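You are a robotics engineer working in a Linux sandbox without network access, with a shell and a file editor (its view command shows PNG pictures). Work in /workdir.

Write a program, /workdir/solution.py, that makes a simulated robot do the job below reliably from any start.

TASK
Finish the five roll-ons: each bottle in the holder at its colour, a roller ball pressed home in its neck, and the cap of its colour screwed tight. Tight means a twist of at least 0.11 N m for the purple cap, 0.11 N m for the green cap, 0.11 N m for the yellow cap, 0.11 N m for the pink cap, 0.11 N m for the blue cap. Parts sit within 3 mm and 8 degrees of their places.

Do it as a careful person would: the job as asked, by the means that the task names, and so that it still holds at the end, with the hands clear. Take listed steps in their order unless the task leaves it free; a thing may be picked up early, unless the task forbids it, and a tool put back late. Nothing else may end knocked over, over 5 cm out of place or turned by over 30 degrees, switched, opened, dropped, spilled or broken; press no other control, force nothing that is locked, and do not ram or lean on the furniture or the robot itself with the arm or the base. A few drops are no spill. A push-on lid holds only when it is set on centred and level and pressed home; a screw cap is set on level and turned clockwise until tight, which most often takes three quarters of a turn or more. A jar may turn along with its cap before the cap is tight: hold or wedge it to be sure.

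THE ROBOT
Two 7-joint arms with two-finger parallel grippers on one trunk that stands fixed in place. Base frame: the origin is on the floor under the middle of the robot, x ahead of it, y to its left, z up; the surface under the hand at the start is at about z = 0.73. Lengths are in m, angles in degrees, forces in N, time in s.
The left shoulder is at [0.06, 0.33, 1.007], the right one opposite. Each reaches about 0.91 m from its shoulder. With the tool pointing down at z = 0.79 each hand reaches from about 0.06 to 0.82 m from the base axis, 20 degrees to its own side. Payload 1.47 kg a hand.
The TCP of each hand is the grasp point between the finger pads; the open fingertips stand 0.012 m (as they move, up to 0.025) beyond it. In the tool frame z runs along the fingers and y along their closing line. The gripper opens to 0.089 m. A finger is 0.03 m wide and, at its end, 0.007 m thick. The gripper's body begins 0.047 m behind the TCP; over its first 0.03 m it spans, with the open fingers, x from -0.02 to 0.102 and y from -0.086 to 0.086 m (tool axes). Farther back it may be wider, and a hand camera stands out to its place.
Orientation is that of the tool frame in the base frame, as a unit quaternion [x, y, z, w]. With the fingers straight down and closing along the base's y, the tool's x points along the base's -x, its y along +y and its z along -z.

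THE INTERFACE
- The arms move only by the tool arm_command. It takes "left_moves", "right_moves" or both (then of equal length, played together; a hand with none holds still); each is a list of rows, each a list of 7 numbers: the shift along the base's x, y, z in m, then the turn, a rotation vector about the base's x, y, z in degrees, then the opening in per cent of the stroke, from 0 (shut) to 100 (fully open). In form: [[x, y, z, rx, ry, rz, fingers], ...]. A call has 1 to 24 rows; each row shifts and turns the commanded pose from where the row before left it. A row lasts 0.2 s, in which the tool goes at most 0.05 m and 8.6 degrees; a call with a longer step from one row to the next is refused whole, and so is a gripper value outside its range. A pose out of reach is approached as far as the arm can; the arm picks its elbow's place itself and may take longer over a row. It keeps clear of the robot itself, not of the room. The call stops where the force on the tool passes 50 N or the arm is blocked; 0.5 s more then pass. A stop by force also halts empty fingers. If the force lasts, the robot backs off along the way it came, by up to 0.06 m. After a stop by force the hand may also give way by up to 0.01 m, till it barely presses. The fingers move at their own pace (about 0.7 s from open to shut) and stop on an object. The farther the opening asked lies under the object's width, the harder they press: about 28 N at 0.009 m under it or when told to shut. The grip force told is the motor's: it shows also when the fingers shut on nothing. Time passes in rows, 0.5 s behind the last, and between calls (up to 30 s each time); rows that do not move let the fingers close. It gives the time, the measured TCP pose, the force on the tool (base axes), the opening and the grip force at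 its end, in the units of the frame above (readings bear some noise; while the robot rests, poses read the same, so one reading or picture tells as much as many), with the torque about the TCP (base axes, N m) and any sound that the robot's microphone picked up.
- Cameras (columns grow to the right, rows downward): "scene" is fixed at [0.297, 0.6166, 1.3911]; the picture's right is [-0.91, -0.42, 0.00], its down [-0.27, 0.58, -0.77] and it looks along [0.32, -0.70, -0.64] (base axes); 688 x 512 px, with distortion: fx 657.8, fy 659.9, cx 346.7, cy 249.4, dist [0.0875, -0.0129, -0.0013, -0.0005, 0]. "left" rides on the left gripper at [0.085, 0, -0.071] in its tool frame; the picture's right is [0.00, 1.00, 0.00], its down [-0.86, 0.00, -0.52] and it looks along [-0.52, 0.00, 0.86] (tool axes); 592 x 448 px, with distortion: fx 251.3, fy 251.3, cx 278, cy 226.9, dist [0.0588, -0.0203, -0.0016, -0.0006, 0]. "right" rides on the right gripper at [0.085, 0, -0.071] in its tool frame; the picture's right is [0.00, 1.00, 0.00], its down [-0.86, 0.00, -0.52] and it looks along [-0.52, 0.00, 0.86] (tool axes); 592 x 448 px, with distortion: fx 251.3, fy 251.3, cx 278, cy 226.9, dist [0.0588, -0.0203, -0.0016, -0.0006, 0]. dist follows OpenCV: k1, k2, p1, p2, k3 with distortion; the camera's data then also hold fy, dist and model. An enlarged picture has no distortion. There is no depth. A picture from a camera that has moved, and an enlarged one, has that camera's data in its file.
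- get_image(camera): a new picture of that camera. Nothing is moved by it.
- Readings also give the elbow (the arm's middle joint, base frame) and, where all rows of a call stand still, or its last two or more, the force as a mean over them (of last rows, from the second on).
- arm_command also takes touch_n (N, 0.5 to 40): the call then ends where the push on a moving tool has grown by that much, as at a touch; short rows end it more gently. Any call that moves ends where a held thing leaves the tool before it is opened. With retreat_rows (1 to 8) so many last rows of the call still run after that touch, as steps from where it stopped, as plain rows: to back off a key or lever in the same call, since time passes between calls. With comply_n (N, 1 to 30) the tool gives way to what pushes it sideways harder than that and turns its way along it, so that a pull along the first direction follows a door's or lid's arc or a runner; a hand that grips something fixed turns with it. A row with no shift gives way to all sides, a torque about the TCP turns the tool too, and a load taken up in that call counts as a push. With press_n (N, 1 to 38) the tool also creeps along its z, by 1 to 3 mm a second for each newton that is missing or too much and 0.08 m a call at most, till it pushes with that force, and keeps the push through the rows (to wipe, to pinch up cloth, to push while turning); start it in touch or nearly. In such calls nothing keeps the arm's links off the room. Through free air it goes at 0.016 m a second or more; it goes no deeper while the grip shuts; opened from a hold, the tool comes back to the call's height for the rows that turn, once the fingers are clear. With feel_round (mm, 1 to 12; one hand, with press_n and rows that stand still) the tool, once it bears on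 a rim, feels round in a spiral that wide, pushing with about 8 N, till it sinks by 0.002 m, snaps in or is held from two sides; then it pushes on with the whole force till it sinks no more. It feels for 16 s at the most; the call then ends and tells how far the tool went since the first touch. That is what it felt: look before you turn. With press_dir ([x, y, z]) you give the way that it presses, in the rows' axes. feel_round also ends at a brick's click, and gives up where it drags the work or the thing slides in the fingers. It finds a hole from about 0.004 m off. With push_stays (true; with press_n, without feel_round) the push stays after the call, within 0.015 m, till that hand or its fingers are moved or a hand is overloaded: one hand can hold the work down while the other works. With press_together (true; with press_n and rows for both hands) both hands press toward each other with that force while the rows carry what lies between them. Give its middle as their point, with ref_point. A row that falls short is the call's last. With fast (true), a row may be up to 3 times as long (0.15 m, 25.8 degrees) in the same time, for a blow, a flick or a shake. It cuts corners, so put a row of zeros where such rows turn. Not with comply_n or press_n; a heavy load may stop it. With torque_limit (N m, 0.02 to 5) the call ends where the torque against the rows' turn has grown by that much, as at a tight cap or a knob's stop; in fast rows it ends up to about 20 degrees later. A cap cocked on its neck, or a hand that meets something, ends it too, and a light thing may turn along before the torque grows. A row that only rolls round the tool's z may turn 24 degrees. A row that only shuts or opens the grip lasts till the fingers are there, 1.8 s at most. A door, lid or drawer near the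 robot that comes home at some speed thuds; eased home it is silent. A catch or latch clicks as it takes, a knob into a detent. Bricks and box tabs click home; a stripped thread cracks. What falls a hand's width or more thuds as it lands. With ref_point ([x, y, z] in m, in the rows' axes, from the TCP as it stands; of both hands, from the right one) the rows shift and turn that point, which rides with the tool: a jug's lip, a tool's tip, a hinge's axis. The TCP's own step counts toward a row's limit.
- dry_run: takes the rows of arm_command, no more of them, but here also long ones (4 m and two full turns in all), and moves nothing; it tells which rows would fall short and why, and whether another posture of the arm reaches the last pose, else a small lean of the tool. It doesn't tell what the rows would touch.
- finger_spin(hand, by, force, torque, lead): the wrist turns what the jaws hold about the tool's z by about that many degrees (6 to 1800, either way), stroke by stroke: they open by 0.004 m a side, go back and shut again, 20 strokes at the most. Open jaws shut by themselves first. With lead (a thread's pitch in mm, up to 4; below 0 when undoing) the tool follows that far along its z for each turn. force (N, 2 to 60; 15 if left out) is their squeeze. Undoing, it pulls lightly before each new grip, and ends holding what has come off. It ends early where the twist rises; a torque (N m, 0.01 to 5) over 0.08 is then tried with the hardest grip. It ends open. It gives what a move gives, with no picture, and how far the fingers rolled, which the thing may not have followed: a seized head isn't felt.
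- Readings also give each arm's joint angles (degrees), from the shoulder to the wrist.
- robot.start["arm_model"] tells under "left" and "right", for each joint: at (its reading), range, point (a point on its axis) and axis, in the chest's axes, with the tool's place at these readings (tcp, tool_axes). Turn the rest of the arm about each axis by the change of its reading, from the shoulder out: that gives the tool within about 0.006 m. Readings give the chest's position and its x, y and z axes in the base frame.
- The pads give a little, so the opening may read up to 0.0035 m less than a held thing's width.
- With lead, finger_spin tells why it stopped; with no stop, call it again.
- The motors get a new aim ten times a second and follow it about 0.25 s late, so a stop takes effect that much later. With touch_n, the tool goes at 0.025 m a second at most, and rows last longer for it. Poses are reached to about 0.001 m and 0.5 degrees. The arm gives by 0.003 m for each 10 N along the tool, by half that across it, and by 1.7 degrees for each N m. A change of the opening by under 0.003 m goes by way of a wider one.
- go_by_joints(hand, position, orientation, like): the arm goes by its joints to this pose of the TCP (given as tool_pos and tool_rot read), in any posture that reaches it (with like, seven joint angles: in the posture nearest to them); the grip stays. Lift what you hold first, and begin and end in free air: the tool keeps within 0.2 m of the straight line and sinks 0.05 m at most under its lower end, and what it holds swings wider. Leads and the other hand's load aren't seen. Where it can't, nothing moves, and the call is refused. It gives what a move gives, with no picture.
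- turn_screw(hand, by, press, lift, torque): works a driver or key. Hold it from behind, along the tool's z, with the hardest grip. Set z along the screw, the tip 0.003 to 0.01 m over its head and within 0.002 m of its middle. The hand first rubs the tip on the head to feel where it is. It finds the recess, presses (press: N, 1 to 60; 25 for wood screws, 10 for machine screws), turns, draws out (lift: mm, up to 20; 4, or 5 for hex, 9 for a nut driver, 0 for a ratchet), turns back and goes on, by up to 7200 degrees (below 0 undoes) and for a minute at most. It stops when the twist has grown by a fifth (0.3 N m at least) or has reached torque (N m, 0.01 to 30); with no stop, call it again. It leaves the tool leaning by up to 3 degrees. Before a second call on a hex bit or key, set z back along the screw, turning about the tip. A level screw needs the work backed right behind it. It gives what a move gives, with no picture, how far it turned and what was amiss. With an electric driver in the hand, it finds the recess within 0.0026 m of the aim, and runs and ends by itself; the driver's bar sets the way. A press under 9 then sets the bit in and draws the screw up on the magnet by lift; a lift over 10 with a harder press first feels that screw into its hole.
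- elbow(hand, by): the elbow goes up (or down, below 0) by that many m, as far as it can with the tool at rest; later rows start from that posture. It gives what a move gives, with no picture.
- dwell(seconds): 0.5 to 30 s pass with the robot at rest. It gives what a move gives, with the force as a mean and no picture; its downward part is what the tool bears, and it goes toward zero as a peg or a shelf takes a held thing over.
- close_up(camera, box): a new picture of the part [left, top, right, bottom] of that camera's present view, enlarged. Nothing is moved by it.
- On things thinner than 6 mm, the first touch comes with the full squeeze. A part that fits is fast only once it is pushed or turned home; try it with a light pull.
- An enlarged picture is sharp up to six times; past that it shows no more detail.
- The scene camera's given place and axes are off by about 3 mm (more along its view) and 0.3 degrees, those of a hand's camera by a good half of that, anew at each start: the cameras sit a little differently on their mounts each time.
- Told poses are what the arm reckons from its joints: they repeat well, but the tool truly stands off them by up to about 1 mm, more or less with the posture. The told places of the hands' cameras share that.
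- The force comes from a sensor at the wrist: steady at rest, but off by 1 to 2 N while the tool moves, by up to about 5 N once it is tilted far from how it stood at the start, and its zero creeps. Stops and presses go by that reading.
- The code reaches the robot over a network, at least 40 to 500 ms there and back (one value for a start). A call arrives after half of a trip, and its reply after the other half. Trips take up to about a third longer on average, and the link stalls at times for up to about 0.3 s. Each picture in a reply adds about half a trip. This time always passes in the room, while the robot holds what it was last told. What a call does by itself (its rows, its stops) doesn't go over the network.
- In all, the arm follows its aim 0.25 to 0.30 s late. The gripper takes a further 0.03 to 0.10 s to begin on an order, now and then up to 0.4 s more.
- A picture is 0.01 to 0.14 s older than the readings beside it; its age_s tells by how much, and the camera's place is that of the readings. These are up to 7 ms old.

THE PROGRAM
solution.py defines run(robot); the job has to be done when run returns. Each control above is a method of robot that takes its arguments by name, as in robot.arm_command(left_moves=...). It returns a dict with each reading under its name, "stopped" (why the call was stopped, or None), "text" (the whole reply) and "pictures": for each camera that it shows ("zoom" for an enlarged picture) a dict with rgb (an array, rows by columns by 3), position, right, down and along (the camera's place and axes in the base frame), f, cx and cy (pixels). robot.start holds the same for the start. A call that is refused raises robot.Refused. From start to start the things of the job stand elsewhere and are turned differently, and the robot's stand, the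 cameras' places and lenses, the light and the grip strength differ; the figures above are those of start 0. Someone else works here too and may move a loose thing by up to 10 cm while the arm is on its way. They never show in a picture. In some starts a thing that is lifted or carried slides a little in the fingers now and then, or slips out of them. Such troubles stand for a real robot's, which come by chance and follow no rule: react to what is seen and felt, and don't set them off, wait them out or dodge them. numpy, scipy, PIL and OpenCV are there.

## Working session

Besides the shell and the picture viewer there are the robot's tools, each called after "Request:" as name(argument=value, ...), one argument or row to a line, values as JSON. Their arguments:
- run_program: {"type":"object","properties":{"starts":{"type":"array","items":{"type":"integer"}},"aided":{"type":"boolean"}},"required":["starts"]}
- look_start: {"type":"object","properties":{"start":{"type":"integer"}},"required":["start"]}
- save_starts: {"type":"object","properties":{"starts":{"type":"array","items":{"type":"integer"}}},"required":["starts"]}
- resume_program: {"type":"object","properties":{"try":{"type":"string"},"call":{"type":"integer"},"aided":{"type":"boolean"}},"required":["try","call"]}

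Start 0 reads:
t: 0.0
left_tool_pos: [0.4451, 0.1262, 1.0011]
left_tool_rot: [0.0, 1.0, 0.0, 0.0]
left_force: [0.0, 0.0, 0.0]
left_wrist_torque: [0.0, 0.0, 0.0]
left_grip_width: 0.0888
left_grip_force: 0.1
left_joint angles: [40.5, -7.7, -11.9, 119.6, -1.7, 68.0, -150.7]
left_elbow: [0.0758, 0.3312, 1.304]
right_tool_pos: [0.424, -0.1865, 1.0106]
right_tool_rot: [0.0, 1.0, 0.0, 0.0]
right_force: [0.0, 0.0, 0.0]
right_wrist_torque: [0.0, 0.0, 0.0]
right_grip_width: 0.0888
right_grip_force: 0.1
right_joint angles: [81.4, -28.1, -50.3, 125.8, -22.1, 74.2, -139.0]
right_elbow: [0.0839, -0.4433, 1.2811]
chest position: [0.0001, 0.0, 1.0072]
chest axes: [[1.0, 0.0004, 0.0], [-0.0004, 1.0, 0.0], [0.0, 0.0, 1.0]]
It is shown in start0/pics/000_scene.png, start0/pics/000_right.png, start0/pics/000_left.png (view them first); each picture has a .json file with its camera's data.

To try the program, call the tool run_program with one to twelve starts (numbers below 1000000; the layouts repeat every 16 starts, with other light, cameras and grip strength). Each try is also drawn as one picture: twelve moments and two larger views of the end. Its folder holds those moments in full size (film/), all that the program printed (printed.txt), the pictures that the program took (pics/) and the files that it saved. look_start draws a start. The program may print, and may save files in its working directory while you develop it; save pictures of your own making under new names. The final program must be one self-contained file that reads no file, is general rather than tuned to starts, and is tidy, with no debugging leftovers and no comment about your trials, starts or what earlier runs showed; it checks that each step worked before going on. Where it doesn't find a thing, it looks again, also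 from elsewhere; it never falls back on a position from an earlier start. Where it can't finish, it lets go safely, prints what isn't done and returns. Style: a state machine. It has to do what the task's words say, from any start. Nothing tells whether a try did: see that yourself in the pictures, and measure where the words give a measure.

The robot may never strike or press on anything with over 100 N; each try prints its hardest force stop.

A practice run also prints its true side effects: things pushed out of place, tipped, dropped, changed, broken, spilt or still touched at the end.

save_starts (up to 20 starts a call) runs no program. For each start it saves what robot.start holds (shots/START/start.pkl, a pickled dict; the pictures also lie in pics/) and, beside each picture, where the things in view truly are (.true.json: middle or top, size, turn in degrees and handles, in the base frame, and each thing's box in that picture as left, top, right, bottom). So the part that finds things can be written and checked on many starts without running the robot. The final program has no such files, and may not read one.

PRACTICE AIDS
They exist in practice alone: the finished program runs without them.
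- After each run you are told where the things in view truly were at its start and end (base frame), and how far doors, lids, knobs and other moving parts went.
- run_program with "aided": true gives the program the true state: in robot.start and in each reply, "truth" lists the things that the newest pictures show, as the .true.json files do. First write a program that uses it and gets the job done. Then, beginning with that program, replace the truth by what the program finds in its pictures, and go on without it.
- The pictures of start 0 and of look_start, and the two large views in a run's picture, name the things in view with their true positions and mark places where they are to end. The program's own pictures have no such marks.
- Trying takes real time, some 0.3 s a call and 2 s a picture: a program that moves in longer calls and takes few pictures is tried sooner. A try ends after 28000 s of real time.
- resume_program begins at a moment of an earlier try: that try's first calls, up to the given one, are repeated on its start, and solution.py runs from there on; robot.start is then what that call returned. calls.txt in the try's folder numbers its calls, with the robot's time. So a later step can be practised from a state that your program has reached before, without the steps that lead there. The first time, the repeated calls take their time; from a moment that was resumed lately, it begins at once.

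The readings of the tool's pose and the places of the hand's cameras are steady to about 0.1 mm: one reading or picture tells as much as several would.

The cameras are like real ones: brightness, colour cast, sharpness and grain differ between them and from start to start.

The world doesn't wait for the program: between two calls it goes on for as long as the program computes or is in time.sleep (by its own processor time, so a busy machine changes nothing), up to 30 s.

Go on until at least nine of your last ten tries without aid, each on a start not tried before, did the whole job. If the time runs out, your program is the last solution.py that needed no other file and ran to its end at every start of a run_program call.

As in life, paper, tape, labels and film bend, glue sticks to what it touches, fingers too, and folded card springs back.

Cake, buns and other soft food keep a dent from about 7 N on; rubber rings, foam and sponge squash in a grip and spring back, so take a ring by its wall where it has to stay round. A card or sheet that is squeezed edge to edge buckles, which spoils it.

```bash
cd /workdir; ls -laR . | head -50; cat start0/pics/*.json; nproc; free -g; python3 -c "import cv2, scipy, numpy; print(cv2.__version__, scipy.__version__, numpy.__version__)"
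```

```text
.:
total 16
drwxr-xr-x  4 agent agent 4096 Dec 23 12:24 .
drwxr-xr-x 22 root  root  4096 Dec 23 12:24 ..
drwxr-xr-x  2 agent agent 4096 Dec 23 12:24 pics
drwxr-xr-x  3 agent agent 4096 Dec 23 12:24 start0

./pics:
total 8
drwxr-xr-x 2 agent agent 4096 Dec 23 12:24 .
drwxr-xr-x 4 agent agent 4096 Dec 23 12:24 ..

./start0:
total 12
drwxr-xr-x 3 agent agent 4096 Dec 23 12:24 .
drwxr-xr-x 4 agent agent 4096 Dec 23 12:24 ..
drwxr-xr-x 2 agent agent 4096 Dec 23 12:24 pics

./start0/pics:
total 1256
drwxr-xr-x 2 agent agent   4096 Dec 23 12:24 .
drwxr-xr-x 3 agent agent   4096 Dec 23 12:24 ..
-rw-r--r-- 1 agent agent    276 Jan  1  1970 000_left.json
-rw-r--r-- 1 agent agent 415100 Jan  1  1970 000_left.png
-rw-r--r-- 1 agent agent    274 Jan  1  1970 000_right.json
-rw-r--r-- 1 agent agent 354766 Jan  1  1970 000_right.png
-rw-r--r-- 1 agent agent    277 Jan  1  1970 000_scene.json
-rw-r--r-- 1 agent agent 488120 Jan  1  1970 000_scene.png
{"position": [0.3598, 0.1251, 1.0716], "right": [0.0003, 1.0, -0.0012], "down": [0.8562, 0.0004, 0.5166], "along": [0.5166, -0.0011, -0.8562], "f": 251.3, "cx": 278.0, "cy": 226.9, "fy": 251.3, "dist": [0.0588, -0.0203, -0.0016, -0.0006, 0], "model": "radial", "age_s": 0.046}{"position": [0.339, -0.1865, 1.0801], "right": [0.0009, 1.0, -0.0021], "down": [0.856, 0.0004, 0.5171], "along": [0.5171, -0.0023, -0.856], "f": 251.3, "cx": 278.0, "cy": 226.9, "fy": 251.3, "dist": [0.0588, -0.0203, -0.0016, -0.0006, 0], "model": "radial", "age_s": 0.016}{"position": [0.297, 0.6166, 1.3911], "right": [-0.9087, -0.4175, 0.0], "down": [-0.2685, 0.5843, -0.7659], "along": [0.3198, -0.6959, -0.643], "f": 657.8, "cx": 346.7, "cy": 249.4, "fy": 659.9, "dist": [0.0875, -0.0129, -0.0013, -0.0005, 0], "model": "radial", "age_s": 0.078}2
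               total        used        free      shared  buff/cache   available
Mem:               3           0           3           0           0           3
Swap:              0           0           0
4.12.0 1.16.1 2.3.5
```

View /workdir/start0/pics/000_scene.png

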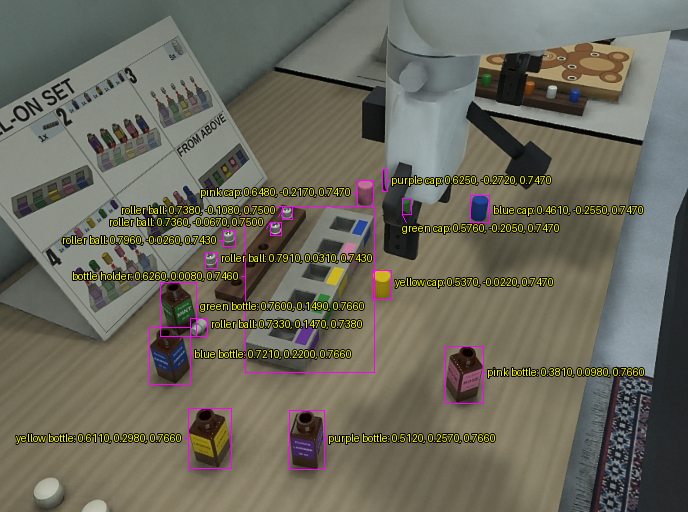

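View /workdir/start0/pics/000_left.png

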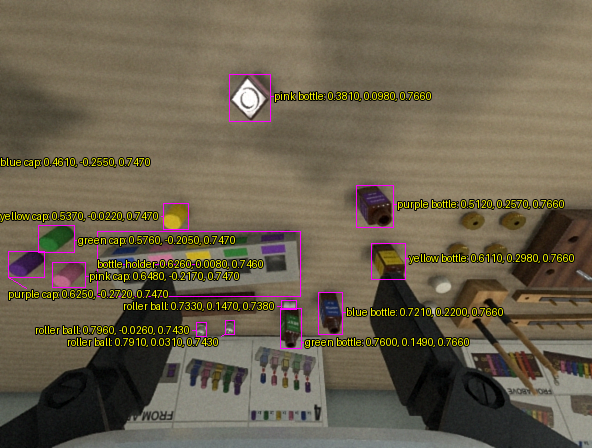

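View /workdir/start0/pics/000_right.png

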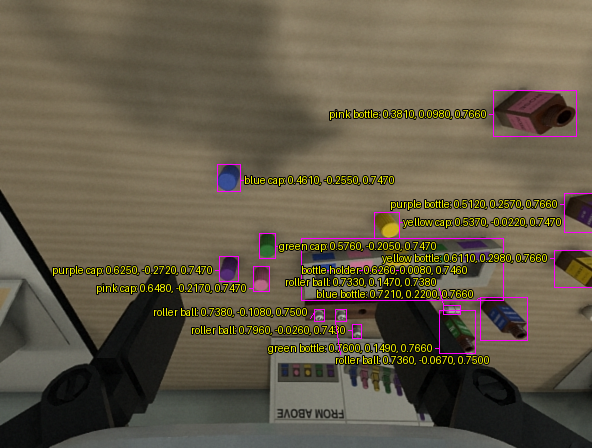

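Request:
save_starts(
  starts=[0,1,2,3,4,5,6,7,8,9,10,11,12,13,14,15],
)

```text
shots/0: start.pkl, pics/000_scene.true.json, pics/000_right.true.json, pics/000_left.true.json
shots/1: start.pkl, pics/000_scene.true.json, pics/000_right.true.json, pics/000_left.true.json
shots/2: start.pkl, pics/000_scene.true.json, pics/000_right.true.json, pics/000_left.true.json
shots/3: start.pkl, pics/000_scene.true.json, pics/000_right.true.json, pics/000_left.true.json
shots/4: start.pkl, pics/000_scene.true.json, pics/000_right.true.json, pics/000_left.true.json
shots/5: start.pkl, pics/000_scene.true.json, pics/000_right.true.json, pics/000_left.true.json
shots/6: start.pkl, pics/000_scene.true.json, pics/000_right.true.json, pics/000_left.true.json
shots/7: start.pkl, pics/000_scene.true.json, pics/000_right.true.json, pics/000_left.true.json
shots/8: start.pkl, pics/000_scene.true.json, pics/000_right.true.json, pics/000_left.true.json
shots/9: start.pkl, pics/000_scene.true.json, pics/000_right.true.json, pics/000_left.true.json
shots/10: start.pkl, pics/000_scene.true.json, pics/000_right.true.json, pics/000_left.true.json
shots/11: start.pkl, pics/000_scene.true.json, pics/000_right.true.json, pics/000_left.true.json
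shots/12: start.pkl, pics/000_scene.true.json, pics/000_right.true.json, pics/000_left.true.json
shots/13: start.pkl, pics/000_scene.true.json, pics/000_right.true.json, pics/000_left.true.json
shots/14: start.pkl, pics/000_scene.true.json, pics/000_right.true.json, pics/000_left.true.json
shots/15: start.pkl, pics/000_scene.true.json, pics/000_right.true.json, pics/000_left.true.json
```

```bash
cd /workdir; ls -R shots/0; cat shots/0/pics/000_scene.true.json; python3 -c "
import pickle
d=pickle.load(open('shots/0/start.pkl','rb'))
for k,v in d.items():
    if k=='pictures':
        for c,p in v.items(): print(c,{a:(b.shape if hasattr(b,'shape') and b.ndim>1 else b) for a,b in p.items()})
    else: print(k,repr(v))
"
```

```text
shots/0:
pics
start.pkl

shots/0/pics:
000_left.json
000_left.png
000_left.true.json
000_right.json
000_right.png
000_right.true.json
000_scene.json
000_scene.png
000_scene.true.json
{"time_s": 0.0, "things": [{"name": "bottle holder", "centre": [0.626, 0.008, 0.746], "size": [0.304, 0.08, 0.032], "yaw": -84.0, "tilt": 0, "foot_top_z": [0.73, 0.762], "box": [245, 206, 374, 372]}, {"name": "purple bottle", "centre": [0.512, 0.257, 0.766], "size": [0.03, 0.03, 0.072], "yaw": 12.0, "tilt": 0, "foot_top_z": [0.73, 0.802], "box": [289, 410, 324, 469]}, {"name": "green bottle", "centre": [0.76, 0.149, 0.766], "size": [0.03, 0.03, 0.072], "yaw": -21.0, "tilt": 0, "foot_top_z": [0.73, 0.802], "box": [160, 282, 196, 336]}, {"name": "yellow bottle", "centre": [0.611, 0.298, 0.766], "size": [0.03, 0.03, 0.072], "yaw": 4.0, "tilt": 0, "foot_top_z": [0.73, 0.802], "box": [188, 408, 231, 468]}, {"name": "pink bottle", "centre": [0.381, 0.098, 0.766], "size": [0.03, 0.03, 0.072], "yaw": 137.0, "tilt": 0, "foot_top_z": [0.73, 0.802], "box": [445, 346, 483, 403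]}, {"name": "blue bottle", "centre": [0.721, 0.22, 0.766], "size": [0.03, 0.03, 0.072], "yaw": 87.0, "tilt": 0, "foot_top_z": [0.73, 0.802], "box": [149, 327, 190, 384]}, {"name": "roller ball", "centre": [0.733, 0.147, 0.738], "size": [0.018, 0.018, 0.026], "yaw": 152.0, "tilt": 97, "foot_top_z": [0.726, 0.75], "box": [190, 318, 207, 336]}, {"name": "purple cap", "centre": [0.625, -0.272, 0.747], "size": [0.026, 0.026, 0.035], "yaw": 103.0, "tilt": 0, "foot_top_z": [0.73, 0.765], "box": [382, 169, 387, 191]}, {"name": "roller ball", "centre": [0.791, 0.031, 0.743], "size": [0.018, 0.018, 0.026], "yaw": -69.0, "tilt": 0, "foot_top_z": [0.73, 0.756], "box": [205, 252, 217, 268]}, {"name": "green cap", "centre": [0.576, -0.205, 0.747], "size": [0.026, 0.026, 0.035], "yaw": 19.0, "tilt": 0, "foot_top_z": [0.73, 0.765], "box": [402, 198, 411, 214]}, {"name": "roller ball", "centre": [0.796, -0.026, 0.743], "size": [0.018, 0.018, 0.026], "yaw": -120.0, "tilt": 0, "foot_top_z": [0.73, 0.756], "box": [223, 230, 235, 246]}, {"name": "yellow cap", "centre": [0.537, -0.022, 0.747], "size": [0.026, 0.026, 0.035], "yaw": 162.0, "tilt": 0, "foot_top_z": [0.73, 0.765], "box": [372, 270, 391, 299]}, {"name": "roller ball", "centre": [0.736, -0.067, 0.75], "size": [0.018, 0.018, 0.026], "yaw": 93.0, "tilt": 0, "foot_top_z": [0.737, 0.763], "box": [270, 222, 281, 235]}, {"name": "pink cap", "centre": [0.648, -0.217, 0.747], "size": [0.026, 0.026, 0.035], "yaw": 123.0, "tilt": 0, "foot_top_z": [0.73, 0.765], "box": [357, 180, 373, 206]}, {"name": "roller ball", "centre": [0.738, -0.108, 0.75], "size": [0.018, 0.018, 0.026], "yaw": 93.0, "tilt": 0, "foot_top_z": [0.737, 0.763], "box": [282, 206, 292, 219]}, {"name": "blue cap", "centre": [0.461, -0.255, 0.747], "size": [0.026, 0.026, 0.035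], "yaw": 59.0, "tilt": 0, "foot_top_z": [0.73, 0.765], "box": [470, 195, 489, 222]}]}stopped None
text 't: 0.0\nleft_tool_pos: [0.4451, 0.1262, 1.0011]\nleft_tool_rot: [0.0, 1.0, 0.0, 0.0]\nleft_force: [0.0, 0.0, 0.0]\nleft_wrist_torque: [0.0, 0.0, 0.0]\nleft_grip_width: 0.0888\nleft_grip_force: 0.1\nleft_joint angles: [40.5, -7.7, -11.9, 119.6, -1.7, 68.0, -150.7]\nleft_elbow: [0.0758, 0.3312, 1.304]\nright_tool_pos: [0.424, -0.1865, 1.0106]\nright_tool_rot: [0.0, 1.0, 0.0, 0.0]\nright_force: [0.0, 0.0, 0.0]\nright_wrist_torque: [0.0, 0.0, 0.0]\nright_grip_width: 0.0888\nright_grip_force: 0.1\nright_joint angles: [81.4, -28.1, -50.3, 125.8, -22.1, 74.2, -139.0]\nright_elbow: [0.0839, -0.4433, 1.2811]\nchest position: [0.0001, 0.0, 1.0072]\nchest axes: [[1.0, 0.0004, 0.0], [-0.0004, 1.0, 0.0], [0.0, 0.0, 1.0]]'
t 0.0
left_tool_pos [0.4451, 0.1262, 1.0011]
left_tool_rot [0.0, 1.0, 0.0, 0.0]
left_force [0.0, 0.0, 0.0]
left_wrist_torque [0.0, 0.0, 0.0]
left_grip_width 0.0888
left_grip_force 0.1
left_joint angles [40.5, -7.7, -11.9, 119.6, -1.7, 68.0, -150.7]
left_elbow [0.0758, 0.3312, 1.304]
right_tool_pos [0.424, -0.1865, 1.0106]
right_tool_rot [0.0, 1.0, 0.0, 0.0]
right_force [0.0, 0.0, 0.0]
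right_wrist_torque [0.0, 0.0, 0.0]
right_grip_width 0.0888
right_grip_force 0.1
right_joint angles [81.4, -28.1, -50.3, 125.8, -22.1, 74.2, -139.0]
right_elbow [0.0839, -0.4433, 1.2811]
chest position [0.0001, 0.0, 1.0072]
chest axes [[1.0, 0.0004, 0.0], [-0.0004, 1.0, 0.0], [0.0, 0.0, 1.0]]
scene {'position': array([0.297 , 0.6166, 1.3911]), 'right': array([-0.9087, -0.4175,  0.    ]), 'down': array([-0.2685,  0.5843, -0.7659]), 'along': array([ 0.3198, -0.6959, -0.643 ]), 'f': 657.8, 'cx': 346.7, 'cy': 249.4, 'fy': 659.9, 'dist': array([ 0.0875, -0.0129, -0.0013, -0.0005,  0.    ]), 'model': 'radial', 'age_s': 0.078, 'rgb': (512, 688, 3)}
right {'position': array([ 0.339 , -0.1865,  1.0801]), 'right': array([ 9.0e-04,  1.0e+00, -2.1e-03]), 'down': array([8.560e-01, 4.000e-04, 5.171e-01]), 'along': array([ 0.5171, -0.0023, -0.856 ]), 'f': 251.3, 'cx': 278.0, 'cy': 226.9, 'fy': 251.3, 'dist': array([ 0.0588, -0.0203, -0.0016, -0.0006,  0.    ]), 'model': 'radial', 'age_s': 0.016, 'rgb': (448, 592, 3)}
left {'position': array([0.3598, 0.1251, 1.0716]), 'right': array([ 3.0e-04,  1.0e+00, -1.2e-03]), 'down': array([8.562e-01, 4.000e-04, 5.166e-01]), 'along': array([ 0.5166, -0.0011, -0.8562]), 'f': 251.3, 'cx': 278.0, 'cy': 226.9, 'fy': 251.3, 'dist': array([ 0.0588, -0.0203, -0.0016, -0.0006,  0.    ]), 'model': 'radial', 'age_s': 0.046, 'rgb': (448, 592, 3)}
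arm_model {'left': {'at': [40.47, -7.75, -11.9, 119.56, -1.72, 68.04, -150.66], 'range': [[-175.0, 175.0], [-116.0, 118.0], [-175.0, 175.0], [-3.0, 181.0], [-175.0, 175.0], [-95.0, 178.0], [-175.0, 175.0]], 'point': [[0.06, 0.33, 0.0], [0.06, 0.33, 0.0], [0.0299, 0.3556, 0.2903], [0.0757, 0.3308, 0.2973], [0.379, 0.1631, 0.241], [0.379, 0.1631, 0.241], [0.4453, 0.1259, 0.144]], 'axis': [[0.0, 0.0, -1.0], [0.6491, 0.7607, 0.0], [0.1026, -0.0875, -0.9909], [0.4797, 0.877, -0.0278], [-0.8086, 0.4542, 0.374], [0.4897, 0.8719, 0.0], [0.0001, -0.0001, 1.0]], 'slides': [False, False, False, False, False, False, False], 'tcp': [0.4453, 0.1259, -0.0058], 'tool_axes': [[-1.0, -0.0003, 0.0001], [-0.0003, 1.0, 0.0001], [-0.0001, 0.0001, -1.0]]}, 'right': {'at': [81.37, -28.07, -50.26, 125.78, -22.12, 74.25, -139.0], 'range': [[-175.0, 175.0], [-116.0, 118.0], [-175.0, 175.0], [-3.0, 181.0], [-175.0, 175.0], [-95.0, 178.0], [-175.0, 175.0]], 'point': [[0.06, -0.33, 0.0], [0.06, -0.33, 0.0], [0.0393, -0.4663, 0.2585], [0.0837, -0.4431, 0.2743], [0.3664, -0.2363, 0.2503], [0.3664, -0.2363, 0.2503], [0.4238, -0.1865, 0.1533]], 'axis': [[0.0, 0.0, 1.0], [-0.9887, 0.1501, 0.0], [-0.0706, -0.4653, 0.8823], [-0.5302, 0.7667, 0.3619], [0.7267, 0.6309, -0.2718], [-0.6557, 0.7551, -0.0006], [0.0001, -0.0007, -1.0]], 'slides': [False, False, False, False, False, False, False], 'tcp': [0.4238, -0.1866, 0.0035], 'tool_axes': [[-1.0, 0.0006, -0.0001], [0.0006, 1.0, -0.0007], [0.0001, -0.0007, -1.0]]}}
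```

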